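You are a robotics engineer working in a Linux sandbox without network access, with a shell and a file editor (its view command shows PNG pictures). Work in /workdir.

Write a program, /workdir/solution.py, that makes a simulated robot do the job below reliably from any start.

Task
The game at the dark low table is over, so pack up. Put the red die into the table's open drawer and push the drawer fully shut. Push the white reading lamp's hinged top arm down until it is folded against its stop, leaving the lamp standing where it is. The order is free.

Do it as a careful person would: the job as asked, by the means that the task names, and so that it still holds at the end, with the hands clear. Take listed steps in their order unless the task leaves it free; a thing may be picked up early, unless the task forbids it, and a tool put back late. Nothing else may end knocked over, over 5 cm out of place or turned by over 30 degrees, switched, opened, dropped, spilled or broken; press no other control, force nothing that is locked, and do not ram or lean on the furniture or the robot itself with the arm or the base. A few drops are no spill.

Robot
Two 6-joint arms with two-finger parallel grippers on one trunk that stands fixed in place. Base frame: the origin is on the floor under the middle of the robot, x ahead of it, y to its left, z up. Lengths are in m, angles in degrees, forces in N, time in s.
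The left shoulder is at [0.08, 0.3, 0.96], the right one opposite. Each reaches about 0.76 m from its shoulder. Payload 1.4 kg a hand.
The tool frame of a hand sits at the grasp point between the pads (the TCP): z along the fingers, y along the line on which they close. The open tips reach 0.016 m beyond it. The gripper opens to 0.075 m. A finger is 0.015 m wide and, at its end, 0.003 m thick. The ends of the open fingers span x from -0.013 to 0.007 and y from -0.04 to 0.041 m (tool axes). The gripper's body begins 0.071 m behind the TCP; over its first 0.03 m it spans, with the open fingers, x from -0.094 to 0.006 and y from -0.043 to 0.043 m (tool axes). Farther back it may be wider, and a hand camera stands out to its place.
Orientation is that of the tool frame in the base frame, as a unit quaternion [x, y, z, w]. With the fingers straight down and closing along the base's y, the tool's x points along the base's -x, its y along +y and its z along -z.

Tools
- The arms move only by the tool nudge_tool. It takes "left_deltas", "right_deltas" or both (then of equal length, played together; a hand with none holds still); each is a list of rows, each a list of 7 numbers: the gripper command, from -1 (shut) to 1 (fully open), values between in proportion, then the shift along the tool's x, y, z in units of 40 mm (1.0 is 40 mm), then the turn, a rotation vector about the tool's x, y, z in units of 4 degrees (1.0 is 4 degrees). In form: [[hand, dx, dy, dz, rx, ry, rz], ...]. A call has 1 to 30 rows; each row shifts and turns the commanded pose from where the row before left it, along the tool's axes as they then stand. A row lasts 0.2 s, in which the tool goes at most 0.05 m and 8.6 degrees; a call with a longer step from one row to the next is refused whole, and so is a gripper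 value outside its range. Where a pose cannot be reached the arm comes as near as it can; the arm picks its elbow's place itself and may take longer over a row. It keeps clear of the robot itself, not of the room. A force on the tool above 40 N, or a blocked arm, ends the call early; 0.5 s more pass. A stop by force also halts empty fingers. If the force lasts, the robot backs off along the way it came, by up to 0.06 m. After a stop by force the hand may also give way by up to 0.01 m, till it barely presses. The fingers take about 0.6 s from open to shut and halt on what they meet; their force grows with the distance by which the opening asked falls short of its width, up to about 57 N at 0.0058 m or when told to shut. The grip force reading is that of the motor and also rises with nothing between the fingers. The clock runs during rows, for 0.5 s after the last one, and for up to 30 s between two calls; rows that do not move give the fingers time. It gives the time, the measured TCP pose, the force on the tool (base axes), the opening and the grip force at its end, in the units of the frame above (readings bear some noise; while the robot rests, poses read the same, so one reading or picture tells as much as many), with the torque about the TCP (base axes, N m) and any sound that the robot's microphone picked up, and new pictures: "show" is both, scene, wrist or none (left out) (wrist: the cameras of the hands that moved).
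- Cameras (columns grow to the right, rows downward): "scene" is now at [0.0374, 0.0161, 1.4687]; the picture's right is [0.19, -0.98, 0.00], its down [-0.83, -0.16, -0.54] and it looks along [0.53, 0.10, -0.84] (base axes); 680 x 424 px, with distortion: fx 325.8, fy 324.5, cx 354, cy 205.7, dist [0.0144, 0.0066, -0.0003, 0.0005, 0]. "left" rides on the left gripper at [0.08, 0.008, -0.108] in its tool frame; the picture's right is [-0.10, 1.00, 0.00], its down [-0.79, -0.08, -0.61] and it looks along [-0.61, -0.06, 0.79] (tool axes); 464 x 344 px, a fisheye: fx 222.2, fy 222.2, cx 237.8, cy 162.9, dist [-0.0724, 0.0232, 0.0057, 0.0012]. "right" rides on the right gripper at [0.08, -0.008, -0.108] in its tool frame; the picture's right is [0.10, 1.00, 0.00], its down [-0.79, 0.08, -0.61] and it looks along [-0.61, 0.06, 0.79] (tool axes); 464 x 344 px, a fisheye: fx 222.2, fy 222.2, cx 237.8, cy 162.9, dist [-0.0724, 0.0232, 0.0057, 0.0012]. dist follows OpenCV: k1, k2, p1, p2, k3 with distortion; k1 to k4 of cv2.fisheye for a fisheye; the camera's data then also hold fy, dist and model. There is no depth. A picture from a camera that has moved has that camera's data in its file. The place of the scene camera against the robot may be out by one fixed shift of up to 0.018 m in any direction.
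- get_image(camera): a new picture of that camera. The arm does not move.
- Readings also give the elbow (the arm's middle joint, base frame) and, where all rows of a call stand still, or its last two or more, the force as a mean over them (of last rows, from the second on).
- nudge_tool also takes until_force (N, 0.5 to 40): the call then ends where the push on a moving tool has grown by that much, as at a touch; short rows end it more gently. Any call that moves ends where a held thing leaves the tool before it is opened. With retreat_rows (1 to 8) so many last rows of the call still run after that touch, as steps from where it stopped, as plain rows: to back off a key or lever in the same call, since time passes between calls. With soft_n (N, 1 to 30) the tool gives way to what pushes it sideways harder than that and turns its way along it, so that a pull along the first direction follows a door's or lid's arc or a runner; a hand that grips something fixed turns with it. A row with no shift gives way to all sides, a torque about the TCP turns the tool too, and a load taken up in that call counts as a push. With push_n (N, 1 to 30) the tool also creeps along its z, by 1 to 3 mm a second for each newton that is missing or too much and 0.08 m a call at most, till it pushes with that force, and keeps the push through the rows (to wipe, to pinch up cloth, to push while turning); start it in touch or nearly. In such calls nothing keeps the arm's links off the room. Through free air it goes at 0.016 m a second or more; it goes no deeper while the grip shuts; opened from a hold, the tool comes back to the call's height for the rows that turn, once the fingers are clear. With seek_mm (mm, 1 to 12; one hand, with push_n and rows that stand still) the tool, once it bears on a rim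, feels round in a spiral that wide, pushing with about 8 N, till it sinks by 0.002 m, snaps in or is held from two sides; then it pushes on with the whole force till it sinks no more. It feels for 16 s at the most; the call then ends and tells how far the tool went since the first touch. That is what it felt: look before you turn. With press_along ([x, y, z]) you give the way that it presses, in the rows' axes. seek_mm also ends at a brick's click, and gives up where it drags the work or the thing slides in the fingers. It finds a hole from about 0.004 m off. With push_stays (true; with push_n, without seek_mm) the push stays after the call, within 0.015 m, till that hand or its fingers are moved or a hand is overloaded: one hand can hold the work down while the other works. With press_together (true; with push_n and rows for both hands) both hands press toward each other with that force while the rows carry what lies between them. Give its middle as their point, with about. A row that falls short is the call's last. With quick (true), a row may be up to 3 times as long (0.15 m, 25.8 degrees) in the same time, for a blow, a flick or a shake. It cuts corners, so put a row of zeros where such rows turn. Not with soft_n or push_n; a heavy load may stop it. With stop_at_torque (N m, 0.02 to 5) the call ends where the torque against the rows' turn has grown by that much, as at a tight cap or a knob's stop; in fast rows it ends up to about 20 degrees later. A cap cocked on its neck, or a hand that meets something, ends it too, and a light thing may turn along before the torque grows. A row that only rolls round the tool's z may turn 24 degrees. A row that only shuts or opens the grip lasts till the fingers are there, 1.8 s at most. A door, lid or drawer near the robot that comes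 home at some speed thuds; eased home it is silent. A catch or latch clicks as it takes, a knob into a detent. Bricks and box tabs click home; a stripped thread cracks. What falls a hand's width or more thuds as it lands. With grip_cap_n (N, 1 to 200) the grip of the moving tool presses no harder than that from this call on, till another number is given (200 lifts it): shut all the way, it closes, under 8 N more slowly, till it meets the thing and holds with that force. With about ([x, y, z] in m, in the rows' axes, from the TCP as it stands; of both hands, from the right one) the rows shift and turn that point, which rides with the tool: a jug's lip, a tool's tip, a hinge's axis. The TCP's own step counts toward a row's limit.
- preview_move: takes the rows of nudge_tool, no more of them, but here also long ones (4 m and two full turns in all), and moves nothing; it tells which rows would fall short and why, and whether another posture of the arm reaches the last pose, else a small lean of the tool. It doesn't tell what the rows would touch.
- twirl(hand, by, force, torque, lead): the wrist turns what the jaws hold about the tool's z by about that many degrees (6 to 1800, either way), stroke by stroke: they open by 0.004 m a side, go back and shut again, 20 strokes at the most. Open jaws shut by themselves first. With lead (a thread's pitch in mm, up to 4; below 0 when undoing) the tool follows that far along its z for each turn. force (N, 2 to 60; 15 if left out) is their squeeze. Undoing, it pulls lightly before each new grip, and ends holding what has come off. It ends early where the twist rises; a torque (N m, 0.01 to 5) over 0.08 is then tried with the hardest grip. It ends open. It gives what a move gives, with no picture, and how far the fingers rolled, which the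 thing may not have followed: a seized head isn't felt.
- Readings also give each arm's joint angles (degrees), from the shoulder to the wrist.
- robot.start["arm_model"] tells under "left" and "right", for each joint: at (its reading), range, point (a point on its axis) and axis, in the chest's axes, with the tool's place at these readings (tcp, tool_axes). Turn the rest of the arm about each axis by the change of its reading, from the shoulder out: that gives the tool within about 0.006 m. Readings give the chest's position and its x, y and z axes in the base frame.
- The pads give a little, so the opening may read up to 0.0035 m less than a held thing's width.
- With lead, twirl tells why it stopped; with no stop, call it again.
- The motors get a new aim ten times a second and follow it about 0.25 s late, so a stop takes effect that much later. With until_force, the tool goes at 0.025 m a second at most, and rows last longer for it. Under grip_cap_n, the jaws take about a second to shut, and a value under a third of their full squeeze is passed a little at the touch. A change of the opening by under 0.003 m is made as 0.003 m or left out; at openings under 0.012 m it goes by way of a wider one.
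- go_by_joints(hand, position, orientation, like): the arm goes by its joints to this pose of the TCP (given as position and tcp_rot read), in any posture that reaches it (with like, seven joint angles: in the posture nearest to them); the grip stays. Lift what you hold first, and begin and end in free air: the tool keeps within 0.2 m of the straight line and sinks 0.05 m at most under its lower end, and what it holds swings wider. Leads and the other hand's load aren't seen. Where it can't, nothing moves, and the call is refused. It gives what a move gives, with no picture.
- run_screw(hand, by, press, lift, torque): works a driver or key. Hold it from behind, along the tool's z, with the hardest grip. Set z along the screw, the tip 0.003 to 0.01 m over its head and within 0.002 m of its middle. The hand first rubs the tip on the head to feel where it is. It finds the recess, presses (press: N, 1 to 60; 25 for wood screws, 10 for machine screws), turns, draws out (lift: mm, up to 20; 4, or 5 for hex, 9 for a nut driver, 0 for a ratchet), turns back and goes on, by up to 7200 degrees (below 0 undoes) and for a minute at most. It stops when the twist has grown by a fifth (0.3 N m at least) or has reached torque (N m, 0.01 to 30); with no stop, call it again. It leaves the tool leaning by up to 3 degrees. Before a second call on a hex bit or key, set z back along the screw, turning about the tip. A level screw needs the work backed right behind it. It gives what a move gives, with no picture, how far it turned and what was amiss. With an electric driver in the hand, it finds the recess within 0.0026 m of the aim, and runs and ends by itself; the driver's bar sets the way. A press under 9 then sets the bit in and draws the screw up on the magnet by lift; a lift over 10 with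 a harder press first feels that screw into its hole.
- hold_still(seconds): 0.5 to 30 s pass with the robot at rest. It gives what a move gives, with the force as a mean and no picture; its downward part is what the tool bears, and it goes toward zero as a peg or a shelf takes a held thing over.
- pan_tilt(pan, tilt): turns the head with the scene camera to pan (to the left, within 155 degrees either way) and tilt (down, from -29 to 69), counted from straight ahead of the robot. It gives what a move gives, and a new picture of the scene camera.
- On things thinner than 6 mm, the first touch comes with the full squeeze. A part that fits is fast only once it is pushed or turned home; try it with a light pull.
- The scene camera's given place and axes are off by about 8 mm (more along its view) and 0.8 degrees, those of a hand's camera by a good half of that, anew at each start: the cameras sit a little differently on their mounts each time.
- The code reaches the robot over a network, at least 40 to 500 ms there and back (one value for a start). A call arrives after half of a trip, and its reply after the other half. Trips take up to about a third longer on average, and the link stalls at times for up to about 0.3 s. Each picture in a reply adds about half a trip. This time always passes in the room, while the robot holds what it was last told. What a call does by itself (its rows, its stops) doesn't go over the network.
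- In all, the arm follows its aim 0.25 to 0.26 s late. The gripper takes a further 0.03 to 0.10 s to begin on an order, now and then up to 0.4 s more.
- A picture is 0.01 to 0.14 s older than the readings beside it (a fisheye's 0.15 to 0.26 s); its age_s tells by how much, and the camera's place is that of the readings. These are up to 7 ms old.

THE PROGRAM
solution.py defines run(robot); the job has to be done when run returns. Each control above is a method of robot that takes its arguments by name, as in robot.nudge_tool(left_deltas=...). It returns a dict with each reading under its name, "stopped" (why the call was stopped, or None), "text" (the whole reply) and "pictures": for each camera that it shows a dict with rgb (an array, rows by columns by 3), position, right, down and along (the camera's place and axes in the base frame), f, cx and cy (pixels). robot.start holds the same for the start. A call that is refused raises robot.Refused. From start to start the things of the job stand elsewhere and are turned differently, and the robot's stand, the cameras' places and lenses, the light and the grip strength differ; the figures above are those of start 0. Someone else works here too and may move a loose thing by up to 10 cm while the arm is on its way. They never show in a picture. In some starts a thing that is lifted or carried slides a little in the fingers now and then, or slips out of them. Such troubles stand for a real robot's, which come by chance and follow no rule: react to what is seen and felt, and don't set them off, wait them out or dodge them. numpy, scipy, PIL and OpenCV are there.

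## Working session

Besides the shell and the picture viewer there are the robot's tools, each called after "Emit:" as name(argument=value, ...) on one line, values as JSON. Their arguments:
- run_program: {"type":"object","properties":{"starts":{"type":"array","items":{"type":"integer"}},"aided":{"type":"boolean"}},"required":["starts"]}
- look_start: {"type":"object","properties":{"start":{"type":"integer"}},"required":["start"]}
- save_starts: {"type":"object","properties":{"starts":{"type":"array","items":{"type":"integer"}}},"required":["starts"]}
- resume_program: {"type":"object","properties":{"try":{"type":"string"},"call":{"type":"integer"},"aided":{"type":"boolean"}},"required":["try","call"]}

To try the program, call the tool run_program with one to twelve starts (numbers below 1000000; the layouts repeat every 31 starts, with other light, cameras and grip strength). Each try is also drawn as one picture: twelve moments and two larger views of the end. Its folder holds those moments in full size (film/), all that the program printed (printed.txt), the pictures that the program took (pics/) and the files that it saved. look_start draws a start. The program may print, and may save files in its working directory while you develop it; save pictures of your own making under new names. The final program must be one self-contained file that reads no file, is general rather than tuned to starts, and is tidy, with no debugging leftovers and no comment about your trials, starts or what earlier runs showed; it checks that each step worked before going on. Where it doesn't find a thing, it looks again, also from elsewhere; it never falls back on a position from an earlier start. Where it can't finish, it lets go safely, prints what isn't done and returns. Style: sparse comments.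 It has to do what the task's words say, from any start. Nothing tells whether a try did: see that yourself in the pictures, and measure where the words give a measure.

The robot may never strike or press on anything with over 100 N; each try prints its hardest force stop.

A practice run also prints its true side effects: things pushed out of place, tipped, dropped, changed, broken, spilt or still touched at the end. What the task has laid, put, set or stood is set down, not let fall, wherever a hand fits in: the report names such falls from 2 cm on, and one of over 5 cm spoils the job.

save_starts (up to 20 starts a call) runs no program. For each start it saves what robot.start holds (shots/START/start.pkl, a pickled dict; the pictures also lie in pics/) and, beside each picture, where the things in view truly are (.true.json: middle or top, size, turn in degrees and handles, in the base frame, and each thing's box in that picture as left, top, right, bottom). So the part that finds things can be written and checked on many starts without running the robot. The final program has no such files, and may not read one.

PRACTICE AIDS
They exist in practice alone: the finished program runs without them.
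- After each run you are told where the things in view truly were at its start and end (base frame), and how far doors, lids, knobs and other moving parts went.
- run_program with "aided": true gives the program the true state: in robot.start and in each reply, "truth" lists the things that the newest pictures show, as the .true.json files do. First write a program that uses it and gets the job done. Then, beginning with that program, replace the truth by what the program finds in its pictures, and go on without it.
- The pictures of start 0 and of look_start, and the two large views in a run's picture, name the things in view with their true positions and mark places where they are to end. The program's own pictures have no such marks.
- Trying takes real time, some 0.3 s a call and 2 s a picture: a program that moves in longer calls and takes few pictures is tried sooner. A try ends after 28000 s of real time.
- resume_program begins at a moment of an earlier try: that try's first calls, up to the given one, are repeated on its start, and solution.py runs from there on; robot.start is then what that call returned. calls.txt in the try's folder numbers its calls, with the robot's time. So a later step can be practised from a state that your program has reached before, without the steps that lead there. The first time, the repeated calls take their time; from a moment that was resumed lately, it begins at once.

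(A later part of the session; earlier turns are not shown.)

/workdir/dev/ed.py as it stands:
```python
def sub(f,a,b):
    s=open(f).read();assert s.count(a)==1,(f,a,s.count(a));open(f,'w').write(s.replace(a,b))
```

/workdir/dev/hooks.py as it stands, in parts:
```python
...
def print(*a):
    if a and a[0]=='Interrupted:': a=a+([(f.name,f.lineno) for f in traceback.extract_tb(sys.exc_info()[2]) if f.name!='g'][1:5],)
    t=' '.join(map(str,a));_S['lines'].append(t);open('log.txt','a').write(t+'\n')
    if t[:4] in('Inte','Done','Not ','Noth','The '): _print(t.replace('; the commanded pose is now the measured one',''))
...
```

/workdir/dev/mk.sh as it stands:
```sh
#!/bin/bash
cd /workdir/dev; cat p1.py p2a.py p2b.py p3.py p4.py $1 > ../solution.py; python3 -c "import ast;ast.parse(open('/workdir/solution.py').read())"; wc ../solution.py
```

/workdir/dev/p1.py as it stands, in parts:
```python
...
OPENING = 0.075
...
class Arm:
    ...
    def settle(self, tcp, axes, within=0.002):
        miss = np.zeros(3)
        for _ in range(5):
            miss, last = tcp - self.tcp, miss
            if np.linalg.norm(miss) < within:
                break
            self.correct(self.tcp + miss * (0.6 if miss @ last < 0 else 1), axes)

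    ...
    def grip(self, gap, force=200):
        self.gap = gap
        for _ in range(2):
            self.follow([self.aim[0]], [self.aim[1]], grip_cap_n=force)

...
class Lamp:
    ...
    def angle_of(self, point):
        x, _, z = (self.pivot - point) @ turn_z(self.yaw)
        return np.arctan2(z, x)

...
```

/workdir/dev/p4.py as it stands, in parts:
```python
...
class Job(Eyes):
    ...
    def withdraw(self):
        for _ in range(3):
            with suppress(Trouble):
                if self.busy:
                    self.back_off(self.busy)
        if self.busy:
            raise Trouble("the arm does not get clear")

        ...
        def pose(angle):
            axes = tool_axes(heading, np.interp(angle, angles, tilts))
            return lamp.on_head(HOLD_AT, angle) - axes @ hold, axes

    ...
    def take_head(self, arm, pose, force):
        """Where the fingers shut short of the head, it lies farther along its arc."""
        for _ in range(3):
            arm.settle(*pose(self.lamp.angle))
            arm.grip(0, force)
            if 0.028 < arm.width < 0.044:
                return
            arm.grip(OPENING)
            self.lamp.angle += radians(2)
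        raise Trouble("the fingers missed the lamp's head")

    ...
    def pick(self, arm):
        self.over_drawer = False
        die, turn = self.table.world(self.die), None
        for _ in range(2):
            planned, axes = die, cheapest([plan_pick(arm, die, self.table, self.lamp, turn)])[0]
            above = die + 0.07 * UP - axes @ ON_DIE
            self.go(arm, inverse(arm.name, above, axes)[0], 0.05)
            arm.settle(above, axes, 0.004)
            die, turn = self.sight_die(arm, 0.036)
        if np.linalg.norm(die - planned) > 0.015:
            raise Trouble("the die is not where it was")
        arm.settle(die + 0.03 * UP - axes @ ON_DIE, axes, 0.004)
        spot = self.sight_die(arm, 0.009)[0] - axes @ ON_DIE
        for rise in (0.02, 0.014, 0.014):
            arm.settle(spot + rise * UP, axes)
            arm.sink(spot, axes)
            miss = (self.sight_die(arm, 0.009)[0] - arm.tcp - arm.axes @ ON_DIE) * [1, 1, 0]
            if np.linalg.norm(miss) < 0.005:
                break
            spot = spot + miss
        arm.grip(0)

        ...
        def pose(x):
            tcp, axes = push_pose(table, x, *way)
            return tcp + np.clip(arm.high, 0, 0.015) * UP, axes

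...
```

Emit:
run_program(starts=[104,73,135,166,197,50], aided=true)

```text
start 104: the program ran to its end; ended at 212 s after 146 calls; force stops 0; side effects: none; picture: runs/063_start104/film.png
truly, at the start (base frame, m): dice middle [0.553, 0.049, 0.763], turned -28.0 degrees; inside of the low table drawer top [0.624, -0.016, 0.673], turned -45.0 degrees; low table drawer middle [0.6, -0.039, 0.683], slid to 0.12 (shut 0.0, open 0.22); reading lamp head middle [0.722, -0.059, 1.047], turned to -0.0 degrees (shut -86.0, open 0.0); coaster middle [0.546, -0.008, 0.676], turned -45.0 degrees; cushion middle [0.543, 0.559, 0.564]
truly, at the end (base frame, m): dice middle [0.553, 0.049, 0.763], turned -28.0 degrees; low table drawer middle [0.6, -0.039, 0.683], slid to 0.12 (shut 0.0, open 0.22); reading lamp head middle [0.774, -0.002, 0.962], turned to -85.7 degrees (shut -86.0, open 0.0)
truly, parts that move: low table drawer slides from 0 (shut) to 220 (open) mm: 120 at the start, 120 to 120 on the way, 120 at the end; reading lamp head turns from -86 (shut) to 0 (open) degrees: -0 at the start, -85.7 to -0 on the way, -85.7 at the end; reading lamp key slides from 0 (shut) to 1 (open) mm: -0 at the start, -0 to -0 on the way, -0 at the end

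start 73: the program ran to its end; ended at 206 s after 139 calls; force stops 0; side effects: none; picture: runs/063_start73/film.png
truly, at the start (base frame, m): dice middle [0.553, 0.049, 0.763], turned -28.0 degrees; inside of the low table drawer top [0.624, -0.016, 0.673], turned -45.0 degrees; low table drawer middle [0.6, -0.039, 0.683], slid to 0.12 (shut 0.0, open 0.22); reading lamp head middle [0.722, -0.059, 1.047], turned to -0.0 degrees (shut -86.0, open 0.0); coaster middle [0.546, -0.008, 0.676], turned -45.0 degrees; cushion middle [0.543, 0.559, 0.564]
truly, at the end (base frame, m): dice middle [0.553, 0.049, 0.763], turned -28.0 degrees; low table drawer middle [0.6, -0.039, 0.683], slid to 0.12 (shut 0.0, open 0.22); reading lamp head middle [0.776, 0.002, 0.962], turned to -84.6 degrees (shut -86.0, open 0.0)
truly, parts that move: low table drawer slides from 0 (shut) to 220 (open) mm: 120 at the start, 120 to 120 on the way, 120 at the end; reading lamp head turns from -86 (shut) to 0 (open) degrees: -0 at the start, -84.6 to -0 on the way, -84.6 at the end; reading lamp key slides from 0 (shut) to 1 (open) mm: -0 at the start, -0 to -0 on the way, -0 at the end

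start 135: the program ran to its end; ended at 199 s after 145 calls; force stops 0; side effects: none; picture: runs/063_start135/film.png
truly, at the start (base frame, m): dice middle [0.553, 0.049, 0.763], turned -28.0 degrees; inside of the low table drawer top [0.624, -0.016, 0.673], turned -45.0 degrees; low table drawer middle [0.6, -0.039, 0.683], slid to 0.12 (shut 0.0, open 0.22); reading lamp head middle [0.722, -0.059, 1.047], turned to -0.0 degrees (shut -86.0, open 0.0); coaster middle [0.546, -0.008, 0.676], turned -45.0 degrees; cushion middle [0.543, 0.559, 0.564]
truly, at the end (base frame, m): dice middle [0.553, 0.049, 0.763], turned -28.0 degrees; low table drawer middle [0.6, -0.039, 0.683], slid to 0.12 (shut 0.0, open 0.22); reading lamp head middle [0.774, -0.001, 0.962], turned to -85.1 degrees (shut -86.0, open 0.0)
truly, parts that move: low table drawer slides from 0 (shut) to 220 (open) mm: 120 at the start, 120 to 120 on the way, 120 at the end; reading lamp head turns from -86 (shut) to 0 (open) degrees: -0 at the start, -85.1 to -0 on the way, -85.1 at the end; reading lamp key slides from 0 (shut) to 1 (open) mm: -0 at the start, -0 to -0 on the way, -0 at the end

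start 166: the program ran to its end; ended at 199 s after 147 calls; force stops 0; side effects: none; picture: runs/063_start166/film.png
truly, at the start (base frame, m): dice middle [0.553, 0.049, 0.763], turned -28.0 degrees; inside of the low table drawer top [0.624, -0.016, 0.673], turned -45.0 degrees; low table drawer middle [0.6, -0.039, 0.683], slid to 0.12 (shut 0.0, open 0.22); reading lamp head middle [0.722, -0.059, 1.047], turned to -0.0 degrees (shut -86.0, open 0.0); coaster middle [0.546, -0.008, 0.676], turned -45.0 degrees; cushion middle [0.543, 0.559, 0.564]; reading lamp key middle [0.716, -0.019, 0.776], slid to -0.0 (shut 0.0, open 0.001)
truly, at the end (base frame, m): dice middle [0.553, 0.049, 0.763], turned -28.0 degrees; low table drawer middle [0.6, -0.039, 0.683], slid to 0.12 (shut 0.0, open 0.22); reading lamp head middle [0.773, -0.001, 0.962], turned to -86.0 degrees (shut -86.0, open 0.0)
truly, parts that move: low table drawer slides from 0 (shut) to 220 (open) mm: 120 at the start, 120 to 120 on the way, 120 at the end; reading lamp head turns from -86 (shut) to 0 (open) degrees: -0 at the start, -86 to -0 on the way, -86 at the end; reading lamp key slides from 0 (shut) to 1 (open) mm: -0 at the start, -0 to -0 on the way, -0 at the end

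start 197: the program ran to its end; ended at 268 s after 154 calls; force stops 0; side effects: none; picture: runs/063_start197/film.png
truly, at the start (base frame, m): dice middle [0.553, 0.049, 0.763], turned -28.0 degrees; inside of the low table drawer top [0.624, -0.016, 0.673], turned -45.0 degrees; low table drawer middle [0.6, -0.039, 0.683], slid to 0.12 (shut 0.0, open 0.22); reading lamp head middle [0.722, -0.059, 1.047], turned to -0.0 degrees (shut -86.0, open 0.0); coaster middle [0.546, -0.008, 0.676], turned -45.0 degrees; cushion middle [0.543, 0.559, 0.564]; reading lamp key middle [0.716, -0.019, 0.776], slid to -0.0 (shut 0.0, open 0.001)
truly, at the end (base frame, m): dice middle [0.553, 0.049, 0.763], turned -28.0 degrees; inside of the low table drawer top [0.624, -0.016, 0.673], turned -45.0 degrees; low table drawer middle [0.6, -0.039, 0.683], slid to 0.12 (shut 0.0, open 0.22); reading lamp head middle [0.773, 0.002, 0.962], turned to -84.2 degrees (shut -86.0, open 0.0)
truly, parts that move: low table drawer slides from 0 (shut) to 220 (open) mm: 120 at the start, 120 to 120 on the way, 120 at the end; reading lamp head turns from -86 (shut) to 0 (open) degrees: -0 at the start, -84.2 to -0 on the way, -84.2 at the end; reading lamp key slides from 0 (shut) to 1 (open) mm: -0 at the start, -0 to -0 on the way, -0 at the end

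start 50: the program ran to its end; ended at 192 s after 141 calls; force stops 0; side effects: none; picture: runs/063_start50/film.png
truly, at the start (base frame, m): dice middle [0.531, 0.207, 0.763], turned 83.0 degrees; inside of the low table drawer top [0.624, -0.016, 0.673], turned -45.0 degrees; low table drawer middle [0.6, -0.039, 0.683], slid to 0.12 (shut 0.0, open 0.22); reading lamp head middle [0.722, -0.059, 1.047], turned to -0.0 degrees (shut -86.0, open 0.0); coaster middle [0.546, -0.008, 0.676], turned -45.0 degrees; cushion middle [0.543, 0.559, 0.564]; reading lamp key middle [0.716, -0.019, 0.776], slid to -0.0 (shut 0.0, open 0.001)
truly, at the end (base frame, m): dice middle [0.531, 0.207, 0.763], turned 83.0 degrees; inside of the low table drawer top [0.624, -0.016, 0.673], turned -45.0 degrees; low table drawer middle [0.6, -0.039, 0.683], slid to 0.12 (shut 0.0, open 0.22); reading lamp head middle [0.774, 0.0, 0.962], turned to -85.9 degrees (shut -86.0, open 0.0)
truly, parts that move: low table drawer slides from 0 (shut) to 220 (open) mm: 120 at the start, 120 to 120 on the way, 120 at the end; reading lamp head turns from -86 (shut) to 0 (open) degrees: -0 at the start, -85.9 to -0 on the way, -85.9 at the end; reading lamp key slides from 0 (shut) to 1 (open) mm: -0 at the start, -0 to -0 on the way, -0 at the end
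```

```bash
cd /workdir; for r in 104 73 135 166 197 50; do echo == $r; tail -n +5 runs/063_start$r/log.txt | grep -v "stop:" | cut -c1-170; done;  awk '$2>76' runs/063_start197/fold.txt | cut -c1-190 
```

```text
== 104
 pushed to 63.3 hinge 1.60 lag 80
see ang 61.9 turn 1.3 at [184, -101, -9] | true 60.3 -0.8 [183, -100] griperr [6, -3, -11]
sight ang 62.4 turn -0.1 at [184, -101, -7] | true 60.3 -0.8 [183, -100] griperr [8, -4, -11]
 pushed to 87.2 hinge 1.95 lag 71
see ang 85.2 turn -2.8 at [182, -101, -7] | true 83.3 -4.5 [182, -98] griperr [7, -6, -8]
 pushed to 88.5 hinge 1.95 lag 77
see ang 87.3 turn -5.9 at [181, -100, -7] | true 85.7 -6.5 [182, -97] griperr [6, -5, -8]
== 73
 pushed to 61.3 hinge 1.75 lag 83
see ang 60.8 turn 0.6 at [184, -101, -9] | true 59.6 -0.4 [184, -99] griperr [6, -3, -11]
sight ang 60.8 turn 0.0 at [184, -101, -9] | true 59.6 -0.4 [184, -99] griperr [4, -5, -10]
 pushed to 88.4 hinge 1.40 lag 70
see ang 85.6 turn -1.5 at [185, -103, -9] | true 83.8 -2.0 [184, -99] griperr [6, -6, -9]
 pushed to 87.9 hinge 1.07 lag 73
see ang 86.2 turn -6.1 at [188, -99, -9] | true 84.6 -6.9 [188, -97] griperr [5, -6, -9]
== 135
 pushed to 63.8 hinge 1.50 lag 81
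see ang 61.6 turn 0.5 at [185, -102, -9] | true 60.2 -1.2 [184, -99] griperr [5, -3, -11]
sight ang 62.4 turn -0.3 at [185, -102, -7] | true 60.2 -1.2 [184, -99] griperr [9, -5, -11]
 pushed to 86.8 hinge 1.23 lag 80
see ang 83.7 turn -4.3 at [184, -101, -7] | true 81.8 -4.9 [184, -97] griperr [7, -6, -8]
 pushed to 87.9 hinge 2.27 lag 72
see ang 86.5 turn -7.0 at [184, -100, -7] | true 85.1 -8.1 [184, -97] griperr [5, -5, -8]
== 166
 pushed to 63.4 hinge 0.96 lag 79
see ang 62.7 turn 0.7 at [184, -100, -9] | true 61.7 -0.8 [184, -99] griperr [5, -4, -10]
sight ang 64.1 turn 0.0 at [184, -100, -9] | true 61.7 -0.8 [184, -99] griperr [10, -5, -12]
 pushed to 86.7 hinge 1.40 lag 63
see ang 84.5 turn -2.7 at [181, -100, -9] | true 83.0 -3.7 [182, -97] griperr [8, -6, -9]
 pushed to 88.4 hinge 1.70 lag 70
see ang 87.7 turn -4.6 at [181, -99, -9] | true 86.0 -5.3 [182, -96] griperr [8, -7, -9]
== 197
 pushed to 58.5 hinge 1.90 lag 84
see ang 60.1 turn -0.1 at [183, -101, -10] | true 59.2 -0.8 [183, -100] griperr [4, -2, -11]
sight ang 60.8 turn -0.3 at [183, -101, -8] | true 59.2 -0.8 [183, -100] griperr [6, -3, -10]
 pushed to 88.0 hinge 2.09 lag 78
see ang 85.2 turn -5.7 at [182, -100, -8] | true 83.5 -6.1 [183, -97] griperr [6, -5, -8]
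 pushed to 88.6 hinge 1.78 lag 64
see ang 86.0 turn -10.1 at [185, -97, -8] | true 84.2 -11.0 [186, -94] griperr [7, -6, -8]
== 50
 pushed to 63.0 hinge 1.87 lag 80
see ang 60.7 turn 1.0 at [184, -101, 4] | true 59.7 0.0 [184, -99] griperr [-1, 3, 3]
sight ang 61.8 turn 0.4 at [184, -101, 7] | true 59.7 0.0 [184, -99] griperr [3, 2, 4]
 pushed to 89.9 hinge 1.60 lag 85
see ang 85.2 turn -7.5 at [182, -99, 7] | true 83.7 -8.1 [183, -96] griperr [1, 1, 7]
 pushed to 89.9 hinge 1.14 lag 83
see ang 87.1 turn -7.7 at [183, -99, 7] | true 85.9 -8.1 [183, -96] griperr [1, 2, 7]
now 78.8 tq 1.43 load [7.0, -7.0] asked 83 [-1, 30, -78] after 81 J [80, 37, -18] w 35 r 179 F [-17.0, 4.0, 9.0] None 
now 82.8 tq 1.43 load [8.0, -7.0] asked 86 [2, 31, -80] after 84 J [87, 29, -22] w 34 r 179 F [-14.0, 4.0, 9.0] None 
now 86.7 tq 1.44 load [8.0, -7.0] asked 87 [-6, 36, -79] after 82 J [90, 24, -19] w 34 r 185 F [-8.0, 0.0, 7.0] true 82.9 -3.7 [3, 1, 0] 
now 87.8 tq 1.59 load [9.0, -7.0] asked 78 [-6, 37, -69] after 83 J [89, 27, -23] w 34 r 179 F [-7.0, -0.0, 5.0] true 83.0 -3.7 [0, 1, 0] 
now 87.9 tq 1.75 load [10.0, -6.0] asked 80 [-4, 40, -70] after 80 J [89, 26, -22] w 34 r 179 F [-8.0, -1.0, 7.0] true 83.0 -4.5 [1, 2, 0] 
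now 88.0 tq 1.91 load [10.0, -7.0] asked 87 [-6, 43, -76] after 91 J [89, 27, -24] w 34 r 176 F [8.0, -4.0, 0.0] true 83.1 -4.5 [0, 1, 0] BLOCK
now 87.9 tq 2.07 load [11.0, -6.0] asked 78 [-2, 44, -65] after 77 J [87, 30, -25] w 34 r 176 F [9.0, -4.0, -1.0] true 83.1 -5.3 [-1, 1, 0] BLOCK
now 87.3 tq 2.10 load [12.0, -6.0] asked 71 [0, 43, -57] after 67 J [87, 30, -24] w 34 r 178 F [-9.0, -0.0, 5.0] true 83.2 -5.3 [0, 2, 0] 
now 87.5 tq 2.09 load [12.0, -6.0] asked 70 [3, 42, -56] after 69 J [87, 29, -23] w 34 r 179 F [-10.0, -0.0, 5.0] true 83.2 -5.3 [0, 2, 0] 
now 87.6 tq 2.27 load [13.0, -6.0] asked 69 [4, 45, -53] after 69 J [88, 28, -23] w 34 r 178 F [-10.0, -1.0, 6.0] true 83.3 -5.7 [0, 2, 0] 
now 87.8 tq 2.44 load [13.0, -6.0] asked 69 [5, 48, -51] after 69 J [87, 29, -23] w 34 r 178 F [-11.0, 0.0, 5.0] true 83.3 -5.7 [-1, 3, 0] 
now 87.8 tq 2.61 load [14.0, -6.0] asked 74 [5, 50, -55] after 74 J [87, 30, -24] w 34 r 178 F [-7.0, -3.0, 5.0] true 83.3 -5.7 [-1, 3, 0] 
now 87.7 tq 2.78 load [15.0, -6.0] asked 74 [7, 53, -52] after 73 J [87, 29, -24] w 34 r 178 F [-6.0, -3.0, 5.0] true 83.4 -6.1 [-1, 3, 0] 
now 87.9 tq 2.94 load [16.0, -6.0] asked 78 [7, 55, -55] after 77 J [88, 29, -23] w 34 r 179 F [-15.0, -1.0, 8.0] true 83.5 -6.1 [0, 3, 0] 
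now 85.0 tq 1.47 load [8.0, -7.0] asked 78 [-15, 26, -73] after 78 J [82, 38, -26] w 34 r 178 F [6.0, -1.0, 0.0] true 83.5 -6.5 [0, 3, 0] BLOCK
now 85.0 tq 1.47 load [8.0, -7.0] asked 78 [-15, 25, -73] after 78 J [82, 38, -26] w 34 r 178 F [6.0, -3.0, -2.0] true 83.5 -6.9 [0, 3, 0] BLOCK
now 84.9 tq 1.47 load [8.0, -6.0] asked 66 [-11, 24, -61] after 64 J [82, 39, -25] w 33 r 180 F [8.0, -3.0, 2.0] true 83.6 -6.9 [0, 3, 0] 
now 84.9 tq 1.47 load [8.0, -6.0] asked 71 [-1, 23, -68] after 69 J [88, 26, -20] w 33 r 182 F [-10.0, 1.0, 7.0] true 83.7 -8.9 [18, 2, 1] 
now 88.2 tq 1.51 load [8.0, -6.0] asked 72 [-10, 24, -68] after 75 J [88, 26, -21] w 33 r 178 F [-5.0, -1.0, 7.0] true 83.8 -8.9 [17, 2, 1] 
now 88.4 tq 1.64 load [9.0, -6.0] asked 71 [-9, 26, -66] after 74 J [90, 24, -22] w 33 r 175 F [7.0, -2.0, -1.0] true 83.9 -9.7 [16, 1, 1] BLOCK
now 89.2 tq 1.74 load [10.0, -5.0] asked 60 [-8, 27, -54] after 57 J [88, 27, -21] w 33 r 178 F [-8.0, 1.0, 5.0] true 83.9 -10.2 [15, 3, 1] 
now 88.5 tq 1.78 load [10.0, -6.0] asked 67 [-7, 26, -62] after 66 J [87, 29, -23] w 33 r 179 F [-14.0, 2.0, 8.0] true 83.9 -10.2 [13, 3, 1] 
now 88.1 tq 1.93 load [11.0, -6.0] asked 63 [-5, 27, -58] after 64 J [87, 30, -24] w 33 r 178 F [-5.0, -1.0, 4.0] true 84.0 -10.2 [13, 3, 1] 
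now 88.1 tq 2.08 load [11.0, -6.0] asked 62 [-3, 29, -55] after 62 J [88, 28, -22] w 33 r 178 F [-5.0, -2.0, 5.0] true 84.0 -11.0 [15, 3, 1] 
now 88.6 tq 2.20 load [12.0, -6.0] asked 66 [-5, 31, -58] after 66 J [88, 28, -22] w 33 r 178 F [-8.0, -1.0, 5.0] true 84.0 -11.0 [15, 3, 1] 
now 88.6 tq 2.33 load [13.0, -6.0] asked 63 [-4, 32, -54] after 63 J [88, 28, -23] w 33 r 178 F [-6.0, -1.0, 5.0] true 84.1 -11.0 [13, 3, 1] 
now 88.6 tq 2.46 load [14.0, -6.0] asked 66 [-4, 34, -57] after 66 J [88, 29, -24] w 33 r 178 F [-6.0, -3.0, 5.0] true 84.1 -11.0 [13, 3, 1] 
now 88.5 tq 2.58 load [14.0, -6.0] asked 63 [-3, 35, -53] after 64 J [88, 28, -23] w 33 r 177 F [2.0, -3.0, 2.0] true 84.1 -11.0 [15, 3, 1] 
```

```bash
cd /workdir/dev; cp hooks.py hooks_t.py; cat >> hooks_t.py <<'EOF'
_th=Job.take_head
def _take(self,arm,pose,force):
    if force>20:
        a=self.lamp.angle;ws=[]
        for k in range(-7,3):
            arm.settle(*pose(a+radians(k)),0.001);arm.grip(0,force);ws.append((k,round(1000*arm.width,1),round(np.degrees(self.lamp.angle_of(arm.tcp+arm.axes@[0,0,.012])-a),1)));w=arm.width;arm.grip(OPENING)
            if w>.028: break
        print(' probe',ws)
        tcp,axes=pose(a)
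        self.lamp.angle=a+radians(min(k+1.3,0))
    _th(self,arm,pose,force)
Job.take_head=_take
EOF
./mk.sh hooks_t.py
```

```text
 1340  7906 67691 ../solution.py
```

Emit:
run_program(starts=[197,135,50,38,224,32], aided=true)

```text
start 197: the program ran to its end; ended at 291 s after 162 calls; force stops 0; side effects: lamp was pushed out of place; picture: runs/064_start197/film.png
truly, at the start (base frame, m): dice middle [0.553, 0.049, 0.763], turned -28.0 degrees; inside of the low table drawer top [0.624, -0.016, 0.673], turned -45.0 degrees; low table drawer middle [0.6, -0.039, 0.683], slid to 0.12 (shut 0.0, open 0.22); reading lamp head middle [0.722, -0.059, 1.047], turned to -0.0 degrees (shut -86.0, open 0.0); coaster middle [0.546, -0.008, 0.676], turned -45.0 degrees; cushion middle [0.543, 0.559, 0.564]; reading lamp key middle [0.716, -0.019, 0.776], slid to -0.0 (shut 0.0, open 0.001)
truly, at the end (base frame, m): dice middle [0.553, 0.049, 0.763], turned -28.0 degrees; inside of the low table drawer top [0.624, -0.016, 0.673], turned -45.0 degrees; low table drawer middle [0.6, -0.039, 0.683], slid to 0.12 (shut 0.0, open 0.22); reading lamp head middle [0.773, -0.062, 0.968], turned to -67.1 degrees (shut -86.0, open 0.0)
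truly, parts that move: low table drawer slides from 0 (shut) to 220 (open) mm: 120 at the start, 120 to 120 on the way, 120 at the end; reading lamp head turns from -86 (shut) to 0 (open) degrees: -0 at the start, -67.1 to -0 on the way, -67.1 at the end; reading lamp key slides from 0 (shut) to 1 (open) mm: -0 at the start, -0 to -0 on the way, -0 at the end
Interrupted: the fingers missed the lamp's head [('fold_lamp', 1028), ('_take', 1339), ('take_head', 1043)]
Interrupted: the lamp is not to be seen [('lamp_folded', 1000), ('see_lamp', 726)]
Interrupted: the lamp is not to be seen [('lamp_folded', 1000), ('see_lamp', 726)]
Interrupted: the lamp is not to be seen [('lamp_folded', 1000), ('see_lamp', 726)]
Interrupted: the lamp is not to be seen [('lamp_folded', 1000), ('see_lamp', 726)]

start 135: the program ran to its end; ended at 225 s after 164 calls; force stops 0; side effects: lamp was pushed out of place; picture: runs/064_start135/film.png
truly, at the start (base frame, m): dice middle [0.553, 0.049, 0.763], turned -28.0 degrees; inside of the low table drawer top [0.624, -0.016, 0.673], turned -45.0 degrees; low table drawer middle [0.6, -0.039, 0.683], slid to 0.12 (shut 0.0, open 0.22); reading lamp head middle [0.722, -0.059, 1.047], turned to -0.0 degrees (shut -86.0, open 0.0); coaster middle [0.546, -0.008, 0.676], turned -45.0 degrees; cushion middle [0.543, 0.559, 0.564]
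truly, at the end (base frame, m): dice middle [0.553, 0.049, 0.763], turned -28.0 degrees; low table drawer middle [0.6, -0.039, 0.683], slid to 0.12 (shut 0.0, open 0.22); reading lamp head middle [0.774, -0.063, 0.968], turned to -67.8 degrees (shut -86.0, open 0.0)
truly, parts that move: low table drawer slides from 0 (shut) to 220 (open) mm: 120 at the start, 120 to 120 on the way, 120 at the end; reading lamp head turns from -86 (shut) to 0 (open) degrees: -0 at the start, -67.8 to -0 on the way, -67.8 at the end; reading lamp key slides from 0 (shut) to 1 (open) mm: -0 at the start, -0 to -0 on the way, -0 at the end
Interrupted: the fingers missed the lamp's head [('fold_lamp', 1028), ('_take', 1339), ('take_head', 1043)]
Interrupted: the lamp is not to be seen [('lamp_folded', 1000), ('see_lamp', 726)]
Interrupted: the lamp is not to be seen [('lamp_folded', 1000), ('see_lamp', 726)]
Interrupted: the lamp is not to be seen [('lamp_folded', 1000), ('see_lamp', 726)]
Interrupted: the lamp is not to be seen [('lamp_folded', 1000), ('see_lamp', 726)]

start 50: the program ran to its end; ended at 245 s after 175 calls; force stops 0; side effects: lamp was pushed out of place; picture: runs/064_start50/film.png
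truly, at the start (base frame, m): dice middle [0.531, 0.207, 0.763], turned 83.0 degrees; inside of the low table drawer top [0.624, -0.016, 0.673], turned -45.0 degrees; low table drawer middle [0.6, -0.039, 0.683], slid to 0.12 (shut 0.0, open 0.22); reading lamp head middle [0.722, -0.059, 1.047], turned to -0.0 degrees (shut -86.0, open 0.0); coaster middle [0.546, -0.008, 0.676], turned -45.0 degrees; cushion middle [0.543, 0.559, 0.564]; reading lamp key middle [0.716, -0.019, 0.776], slid to -0.0 (shut 0.0, open 0.001)
truly, at the end (base frame, m): dice middle [0.531, 0.207, 0.763], turned 83.0 degrees; inside of the low table drawer top [0.624, -0.016, 0.673], turned -45.0 degrees; low table drawer middle [0.6, -0.039, 0.683], slid to 0.12 (shut 0.0, open 0.22); reading lamp head middle [0.777, -0.064, 0.969], turned to -66.6 degrees (shut -86.0, open 0.0)
truly, parts that move: low table drawer slides from 0 (shut) to 220 (open) mm: 120 at the start, 120 to 120 on the way, 120 at the end; reading lamp head turns from -86 (shut) to 0 (open) degrees: -0 at the start, -66.6 to -0 on the way, -66.6 at the end; reading lamp key slides from 0 (shut) to 1 (open) mm: -0 at the start, -0 to -0 on the way, -0 at the end
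Interrupted: the fingers missed the lamp's head [('fold_lamp', 1028), ('_take', 1339), ('take_head', 1043)]
Interrupted: the lamp is not to be seen [('lamp_folded', 1000), ('see_lamp', 726)]
Interrupted: the lamp is not to be seen [('lamp_folded', 1000), ('see_lamp', 726)]
Interrupted: the lamp is not to be seen [('lamp_folded', 1000), ('see_lamp', 726)]
Interrupted: the lamp is not to be seen [('lamp_folded', 1000), ('see_lamp', 726)]

start 38: the program ran to its end; ended at 247 s after 186 calls; force stops 0; side effects: none; picture: runs/064_start38/film.png
truly, at the start (base frame, m): dice middle [0.532, 0.301, 0.763], turned 162.0 degrees; inside of the low table drawer top [0.553, 0.126, 0.673], turned -45.0 degrees; low table drawer middle [0.53, 0.103, 0.683], slid to 0.12 (shut 0.0, open 0.22); reading lamp head middle [0.651, 0.083, 1.047], turned to -0.0 degrees (shut -86.0, open 0.0); coaster middle [0.475, 0.133, 0.676], turned -45.0 degrees; reading lamp key middle [0.645, 0.122, 0.776], slid to -0.0 (shut 0.0, open 0.001); reading lamp middle [0.693, 0.125, 0.905], turned -45.0 degrees; low table middle [0.778, 0.351, 0.632], turned -45.0 degrees
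truly, at the end (base frame, m): dice middle [0.532, 0.301, 0.763], turned 162.0 degrees; low table drawer middle [0.53, 0.103, 0.683], slid to 0.12 (shut 0.0, open 0.22); reading lamp head middle [0.704, 0.137, 0.962], turned to -83.1 degrees (shut -86.0, open 0.0)
truly, parts that move: low table drawer slides from 0 (shut) to 220 (open) mm: 120 at the start, 120 to 120 on the way, 120 at the end; reading lamp head turns from -86 (shut) to 0 (open) degrees: -0 at the start, -83.4 to -0 on the way, -83.1 at the end; reading lamp key slides from 0 (shut) to 1 (open) mm: -0 at the start, -0 to -0 on the way, -0 at the end

start 224: the program ran to its end; ended at 178 s after 126 calls; force stops 0; side effects: none; picture: runs/064_start224/film.png
truly, at the start (base frame, m): dice middle [0.532, 0.301, 0.763], turned 162.0 degrees; inside of the low table drawer top [0.553, 0.126, 0.673], turned -45.0 degrees; low table drawer middle [0.53, 0.103, 0.683], slid to 0.12 (shut 0.0, open 0.22); reading lamp head middle [0.651, 0.083, 1.047], turned to -0.0 degrees (shut -86.0, open 0.0); coaster middle [0.475, 0.133, 0.676], turned -45.0 degrees; reading lamp key middle [0.645, 0.122, 0.776], slid to -0.0 (shut 0.0, open 0.001); reading lamp middle [0.693, 0.125, 0.905], turned -45.0 degrees; low table middle [0.778, 0.351, 0.632], turned -45.0 degrees
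truly, at the end (base frame, m): dice middle [0.532, 0.301, 0.763], turned 162.0 degrees; low table drawer middle [0.53, 0.103, 0.683], slid to 0.12 (shut 0.0, open 0.22); reading lamp head middle [0.707, 0.139, 0.962], turned to -86.0 degrees (shut -86.0, open 0.0)
truly, parts that move: low table drawer slides from 0 (shut) to 220 (open) mm: 120 at the start, 120 to 120 on the way, 120 at the end; reading lamp head turns from -86 (shut) to 0 (open) degrees: -0 at the start, -86 to -0 on the way, -86 at the end; reading lamp key slides from 0 (shut) to 1 (open) mm: -0 at the start, -0 to -0 on the way, -0 at the end

start 32: the program ran to its end; ended at 184 s after 108 calls; force stops 0; side effects: none; picture: runs/064_start32/film.png
truly, at the start (base frame, m): dice middle [0.45, 0.182, 0.763], turned 111.0 degrees; inside of the low table drawer top [0.553, 0.055, 0.673], turned -45.0 degrees; low table drawer middle [0.53, 0.032, 0.683], slid to 0.12 (shut 0.0, open 0.22); reading lamp head middle [0.651, 0.012, 1.047], turned to -0.0 degrees (shut -86.0, open 0.0); coaster middle [0.475, 0.062, 0.676], turned -45.0 degrees; reading lamp key middle [0.645, 0.052, 0.776], slid to -0.0 (shut 0.0, open 0.001); reading lamp middle [0.693, 0.054, 0.905], turned -45.0 degrees; low table middle [0.778, 0.28, 0.632], turned -45.0 degrees
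truly, at the end (base frame, m): dice middle [0.45, 0.182, 0.763], turned 111.0 degrees; inside of the low table drawer top [0.553, 0.055, 0.673], turned -45.0 degrees; low table drawer middle [0.53, 0.032, 0.683], slid to 0.12 (shut 0.0, open 0.22); reading lamp head middle [0.705, 0.064, 0.962], turned to -85.9 degrees (shut -86.0, open 0.0)
truly, parts that move: low table drawer slides from 0 (shut) to 220 (open) mm: 120 at the start, 120 to 120 on the way, 120 at the end; reading lamp head turns from -86 (shut) to 0 (open) degrees: -0 at the start, -86 to -0 on the way, -85.9 at the end; reading lamp key slides from 0 (shut) to 1 (open) mm: -0 at the start, -0 to -0 on the way, -0 at the end
Interrupted: stopped in row 3 (right hand): the held thing left the tool [('fold_lamp', 1030), ('turn_head', 1067), ('_move', 1290), ('move', 237)]
```

```bash
cd /workdir; for r in 197 135 50 38 224 32; do echo == $r; tail -n +5 runs/064_start$r/log.txt | grep -v "not to be" | cut -c1-230; done;  tail -n +18 runs/064_start135/fold.txt | cut -c1-190 | head -40
```

```text
== 197
 pushed to 62.8 hinge 1.81 lag 83
see ang 60.5 turn 0.2 at [184, -101, -9] | true 59.7 -0.8 [183, -100] griperr [5, -3, -11]
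sight ang 61.2 turn -0.3 at [184, -101, -8] | true 59.7 -0.8 [183, -100] griperr [5, -3, -10]
 probe [(-7, 0.0, np.float64(-6.7)), (-6, 0.0, np.float64(-5.5)), (-5, 0.0, np.float64(-4.0)), (-4, 0.0, np.float64(-3.9)), (-3, 0.0, np.float64(-3.2)), (-2, 0.0, np.float64(-2.1)), (-1, 0.0, np.float64(-0.7)), (0, 0.0, np.float64
Interrupted: the fingers missed the lamp's head [('fold_lamp', 1028), ('_take', 1339), ('take_head', 1043)]
== 135
 pushed to 63.1 hinge 1.53 lag 81
see ang 60.7 turn 0.9 at [185, -102, -9] | true 59.0 -1.2 [184, -99] griperr [5, -5, -12]
sight ang 61.1 turn -0.1 at [185, -102, -8] | true 59.0 -1.2 [184, -99] griperr [9, -5, -11]
 probe [(-7, 0.0, np.float64(-6.8)), (-6, 0.0, np.float64(-5.7)), (-5, 0.0, np.float64(-5.2)), (-4, 0.0, np.float64(-3.2)), (-3, 0.0, np.float64(-2.5)), (-2, 0.0, np.float64(-1.3)), (-1, 0.0, np.float64(-1.0)), (0, 0.0, np.float64
Interrupted: the fingers missed the lamp's head [('fold_lamp', 1028), ('_take', 1339), ('take_head', 1043)]
== 50
 pushed to 63.0 hinge 1.94 lag 77
see ang 60.0 turn 0.9 at [184, -101, 5] | true 58.8 0.0 [184, -99] griperr [-1, 3, 3]
sight ang 60.9 turn 0.5 at [184, -101, 7] | true 58.8 0.0 [184, -99] griperr [3, 2, 4]
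 probe [(-7, 0.0, np.float64(-5.6)), (-6, 0.0, np.float64(-3.9)), (-5, 0.0, np.float64(-3.6)), (-4, 0.0, np.float64(-2.0)), (-3, 0.0, np.float64(-0.5)), (-2, 0.0, np.float64(-0.4)), (-1, 0.0, np.float64(0.1)), (0, 0.0, np.float64(
Interrupted: the fingers missed the lamp's head [('fold_lamp', 1028), ('_take', 1339), ('take_head', 1043)]
== 38
 pushed to 62.9 hinge 1.81 lag 86
see ang 61.5 turn 1.1 at [183, -101, 9] | true 60.0 0.0 [184, -100] griperr [4, 5, 7]
sight ang 62.7 turn -0.0 at [183, -101, 13] | true 60.0 0.0 [184, -100] griperr [4, 7, 9]
 probe [(-7, 0.0, np.float64(-6.6)), (-6, 0.0, np.float64(-5.7)), (-5, 0.0, np.float64(-4.8)), (-4, 33.3, np.float64(-3.8))]
 pushed to 88.9 hinge 1.50 lag 85
see ang 84.8 turn -0.4 at [183, -102, 13] | true 82.9 -0.4 [185, -100] griperr [2, 5, 12]
 probe [(-7, 0.0, np.float64(-6.9)), (-6, 0.0, np.float64(-5.8)), (-5, 33.0, np.float64(-4.7))]
 pushed to 89.0 hinge 1.02 lag 87
see ang 85.0 turn -0.8 at [184, -102, 13] | true 83.1 -1.2 [185, -100] griperr [3, 5, 12]
== 224
 pushed to 62.1 hinge 1.92 lag 80
see ang 61.4 turn -0.1 at [183, -102, 9] | true 60.0 -0.4 [183, -100] griperr [5, 5, 7]
sight ang 62.6 turn -0.5 at [183, -102, 12] | true 60.0 -0.4 [183, -100] griperr [6, 7, 9]
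 probe [(-7, 0.0, np.float64(-6.8)), (-6, 0.0, np.float64(-4.8)), (-5, 0.0, np.float64(-4.9)), (-4, 33.2, np.float64(-3.9))]
 pushed to 88.8 hinge 1.69 lag 84
see ang 87.7 turn -1.1 at [183, -102, 12] | true 86.0 -1.2 [183, -100] griperr [4, 6, 12]
== 32
 pushed to 62.9 hinge 1.37 lag 78
see ang 61.5 turn 1.6 at [183, -101, -3] | true 60.3 0.4 [184, -100] griperr [3, 1, -5]
sight ang 62.5 turn 0.6 at [183, -101, 0] | true 60.3 0.4 [184, -100] griperr [6, 4, -3]
 probe [(-7, 0.0, np.float64(-5.7)), (-6, 0.0, np.float64(-4.6)), (-5, 33.3, np.float64(-3.6))]
 stop: lag before 76 asked 83 step 12 dq [1.0, -7.0, -0.0, -1.0, -0.0, 0.0] rot 6 F [ 5.4  1.7 -2.3]
Interrupted: stopped in row 3 (right hand): the held thing left the tool; the commanded pose is now the measured one [('fold_lamp', 1030), ('turn_head', 1067), ('_move', 1290), ('move', 237)]
see ang 87.7 turn 2.8 at [179, -104, 0] | true 85.9 2.8 [180, -100] griperr [6, 1, 0]
now 40.0 tq 1.56 load [4.0, -8.0] asked 75 [-6, 18, -74] after 67 J [65, 36, 28] w 33 r 180 F [-5.0, 2.0, 8.0] None 
now 44.3 tq 1.55 load [4.0, -9.0] asked 82 [-10, 20, -79] after 75 J [66, 37, 24] w 33 r 180 F [-1.0, -1.0, 8.0] None 
now 48.0 tq 1.56 load [4.0, -9.0] asked 84 [-10, 21, -82] after 78 J [67, 38, 20] w 33 r 181 F [-8.0, 2.0, 8.0] None 
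now 52.0 tq 1.56 load [5.0, -9.0] asked 88 [-11, 23, -85] after 83 J [69, 38, 15] w 33 r 182 F [-3.0, -1.0, 9.0] None 
now 56.2 tq 1.55 load [5.0, -9.0] asked 85 [-8, 24, -82] after 81 J [71, 37, 11] w 33 r 182 F [-13.0, 6.0, 7.0] None 
```

View /workdir/runs/064_start135/film.png

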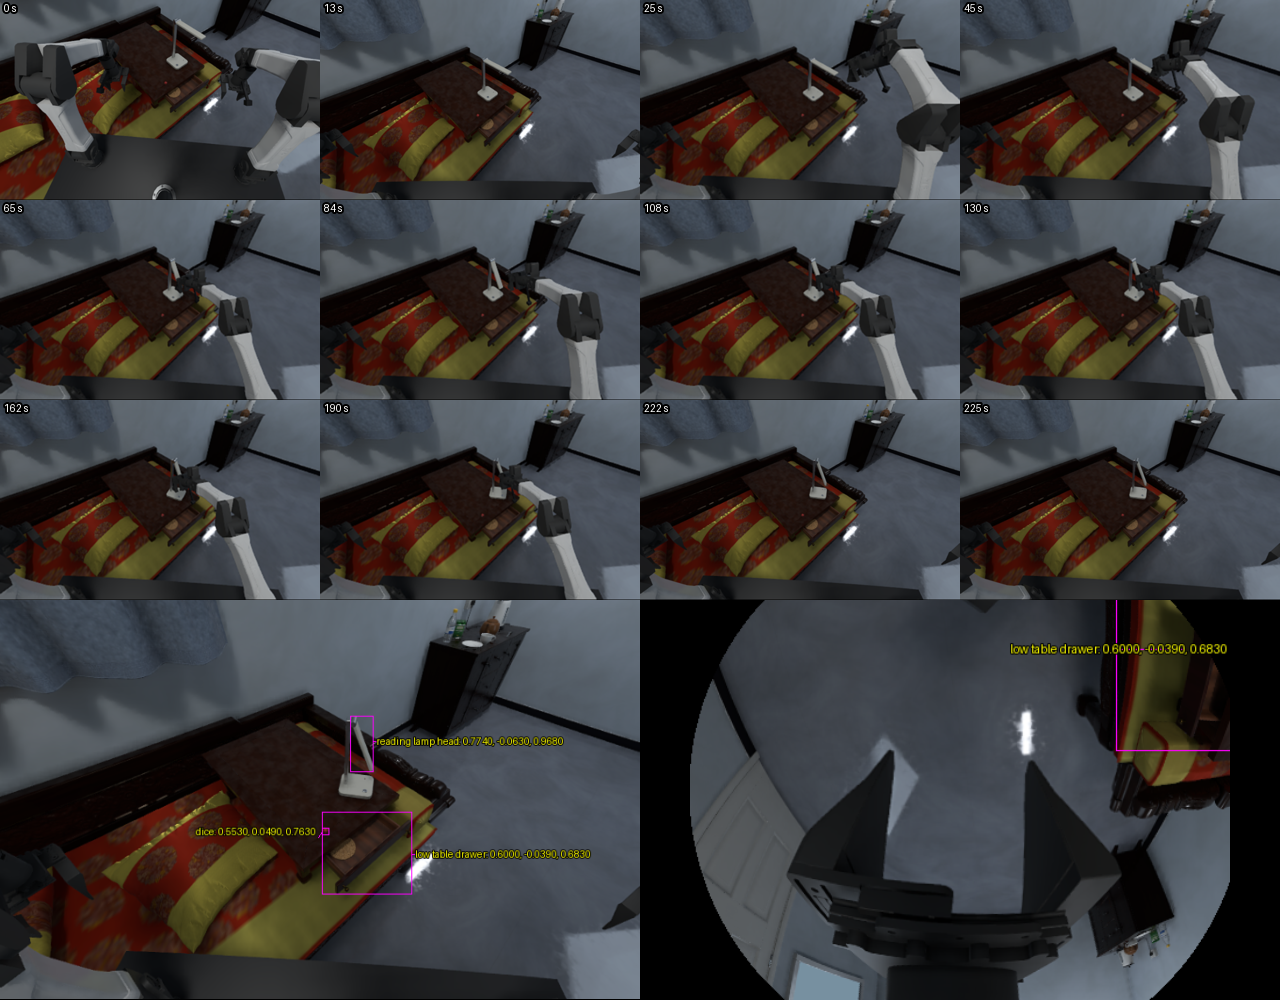

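```bash
cd /workdir/dev; python3 - <<'EOF'
from ed import sub
sub('p4.py','''        for _ in range(3):
            arm.settle(*pose(self.lamp.angle))''','''        for _ in range(2):
            arm.settle(*pose(self.lamp.angle))''')
sub('p4.py','self.lamp.angle += radians(2)','self.lamp.angle += radians(3.5)')
EOF
./mk.sh; cp ../solution.py ../solution_v3.bak; diff ../solution_v2.bak ../solution.py; awk 'length>120' ../solution.py | wc -l; python3 -m pyflakes ../solution.py 2>&1 | head; cat summ.sh; cat j1.py
```

```text
 1220  7518 60127 ../solution.py
54c54
< LOWEST = radians([-140, -22, 6, -69, -80, -112])
---
> LOWEST = radians([-140, -22, 12, -69, -80, -112])  # A straighter elbow can tip over backward and stay there.
733c733,734
<         scene = view.fit(scene, {**FROM_HAND, **LAMP_TIGHT}, LAMP + TABLE + DRAWER, HAND)
---
>         spread = {**FROM_HAND, **LAMP_TIGHT, "x": reach / 5, "y": reach / 5}
>         scene = view.fit(scene, spread, LAMP + TABLE + DRAWER, HAND)
1035c1036
<         for _ in range(3):
---
>         for _ in range(2):
1041c1042
<             self.lamp.angle += radians(2)
---
>             self.lamp.angle += radians(3.5)
1111c1112
<             axes = plan_pick(arm, die, self.table, self.lamp, turn)[1]
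---
>             planned, axes = die, cheapest([plan_pick(arm, die, self.table, self.lamp, turn)])[0]
1115a1117,1118
>         if np.linalg.norm(die - planned) > 0.015:
>             raise Trouble("the die is not where it was")
0
python3.13: No module named pyflakes
#!/bin/bash
cd /workdir/runs; for d in $1_start*; do echo "$d: $(grep -c BLOCK $d/fold.txt)B $(grep -E 'pushed' $d/log.txt | awk '{printf "%s/%s ",$3,$5}') see $(grep '^see' $d/log.txt | awk '{printf "%s ",$3}')| $(grep -E '^die|grip' $d/log.txt | grep -v tcp | sed 's/die //; s/ //g' | tr '\n' ' ')"; done
import sys,glob,cv2,numpy as np,json
exec(open('/workdir/dev/lib.py').read())
run=sys.argv[1];rows=[]
for s in sys.argv[2:]:
    fs=sorted(glob.glob('/workdir/runs/%s_start%s/pics/*scene.png'%(run,s)))
    ims=[cv2.imread(f) for f in (fs[-4],fs[-1])]
    ims=[cv2.resize(np.uint8(255*(i[90:400,170:540]/255.)**.7),None,fx=1.1,fy=1.1) for i in ims]
    for i,f in zip(ims,(fs[-4],fs[-1])): cv2.putText(i,s+' '+f.split('/')[-1][:3],(5,20),0,.6,(0,255,255),2)
    rows.append(np.vstack(ims))
cv2.imwrite('/tmp/o.png',np.hstack(rows))
```

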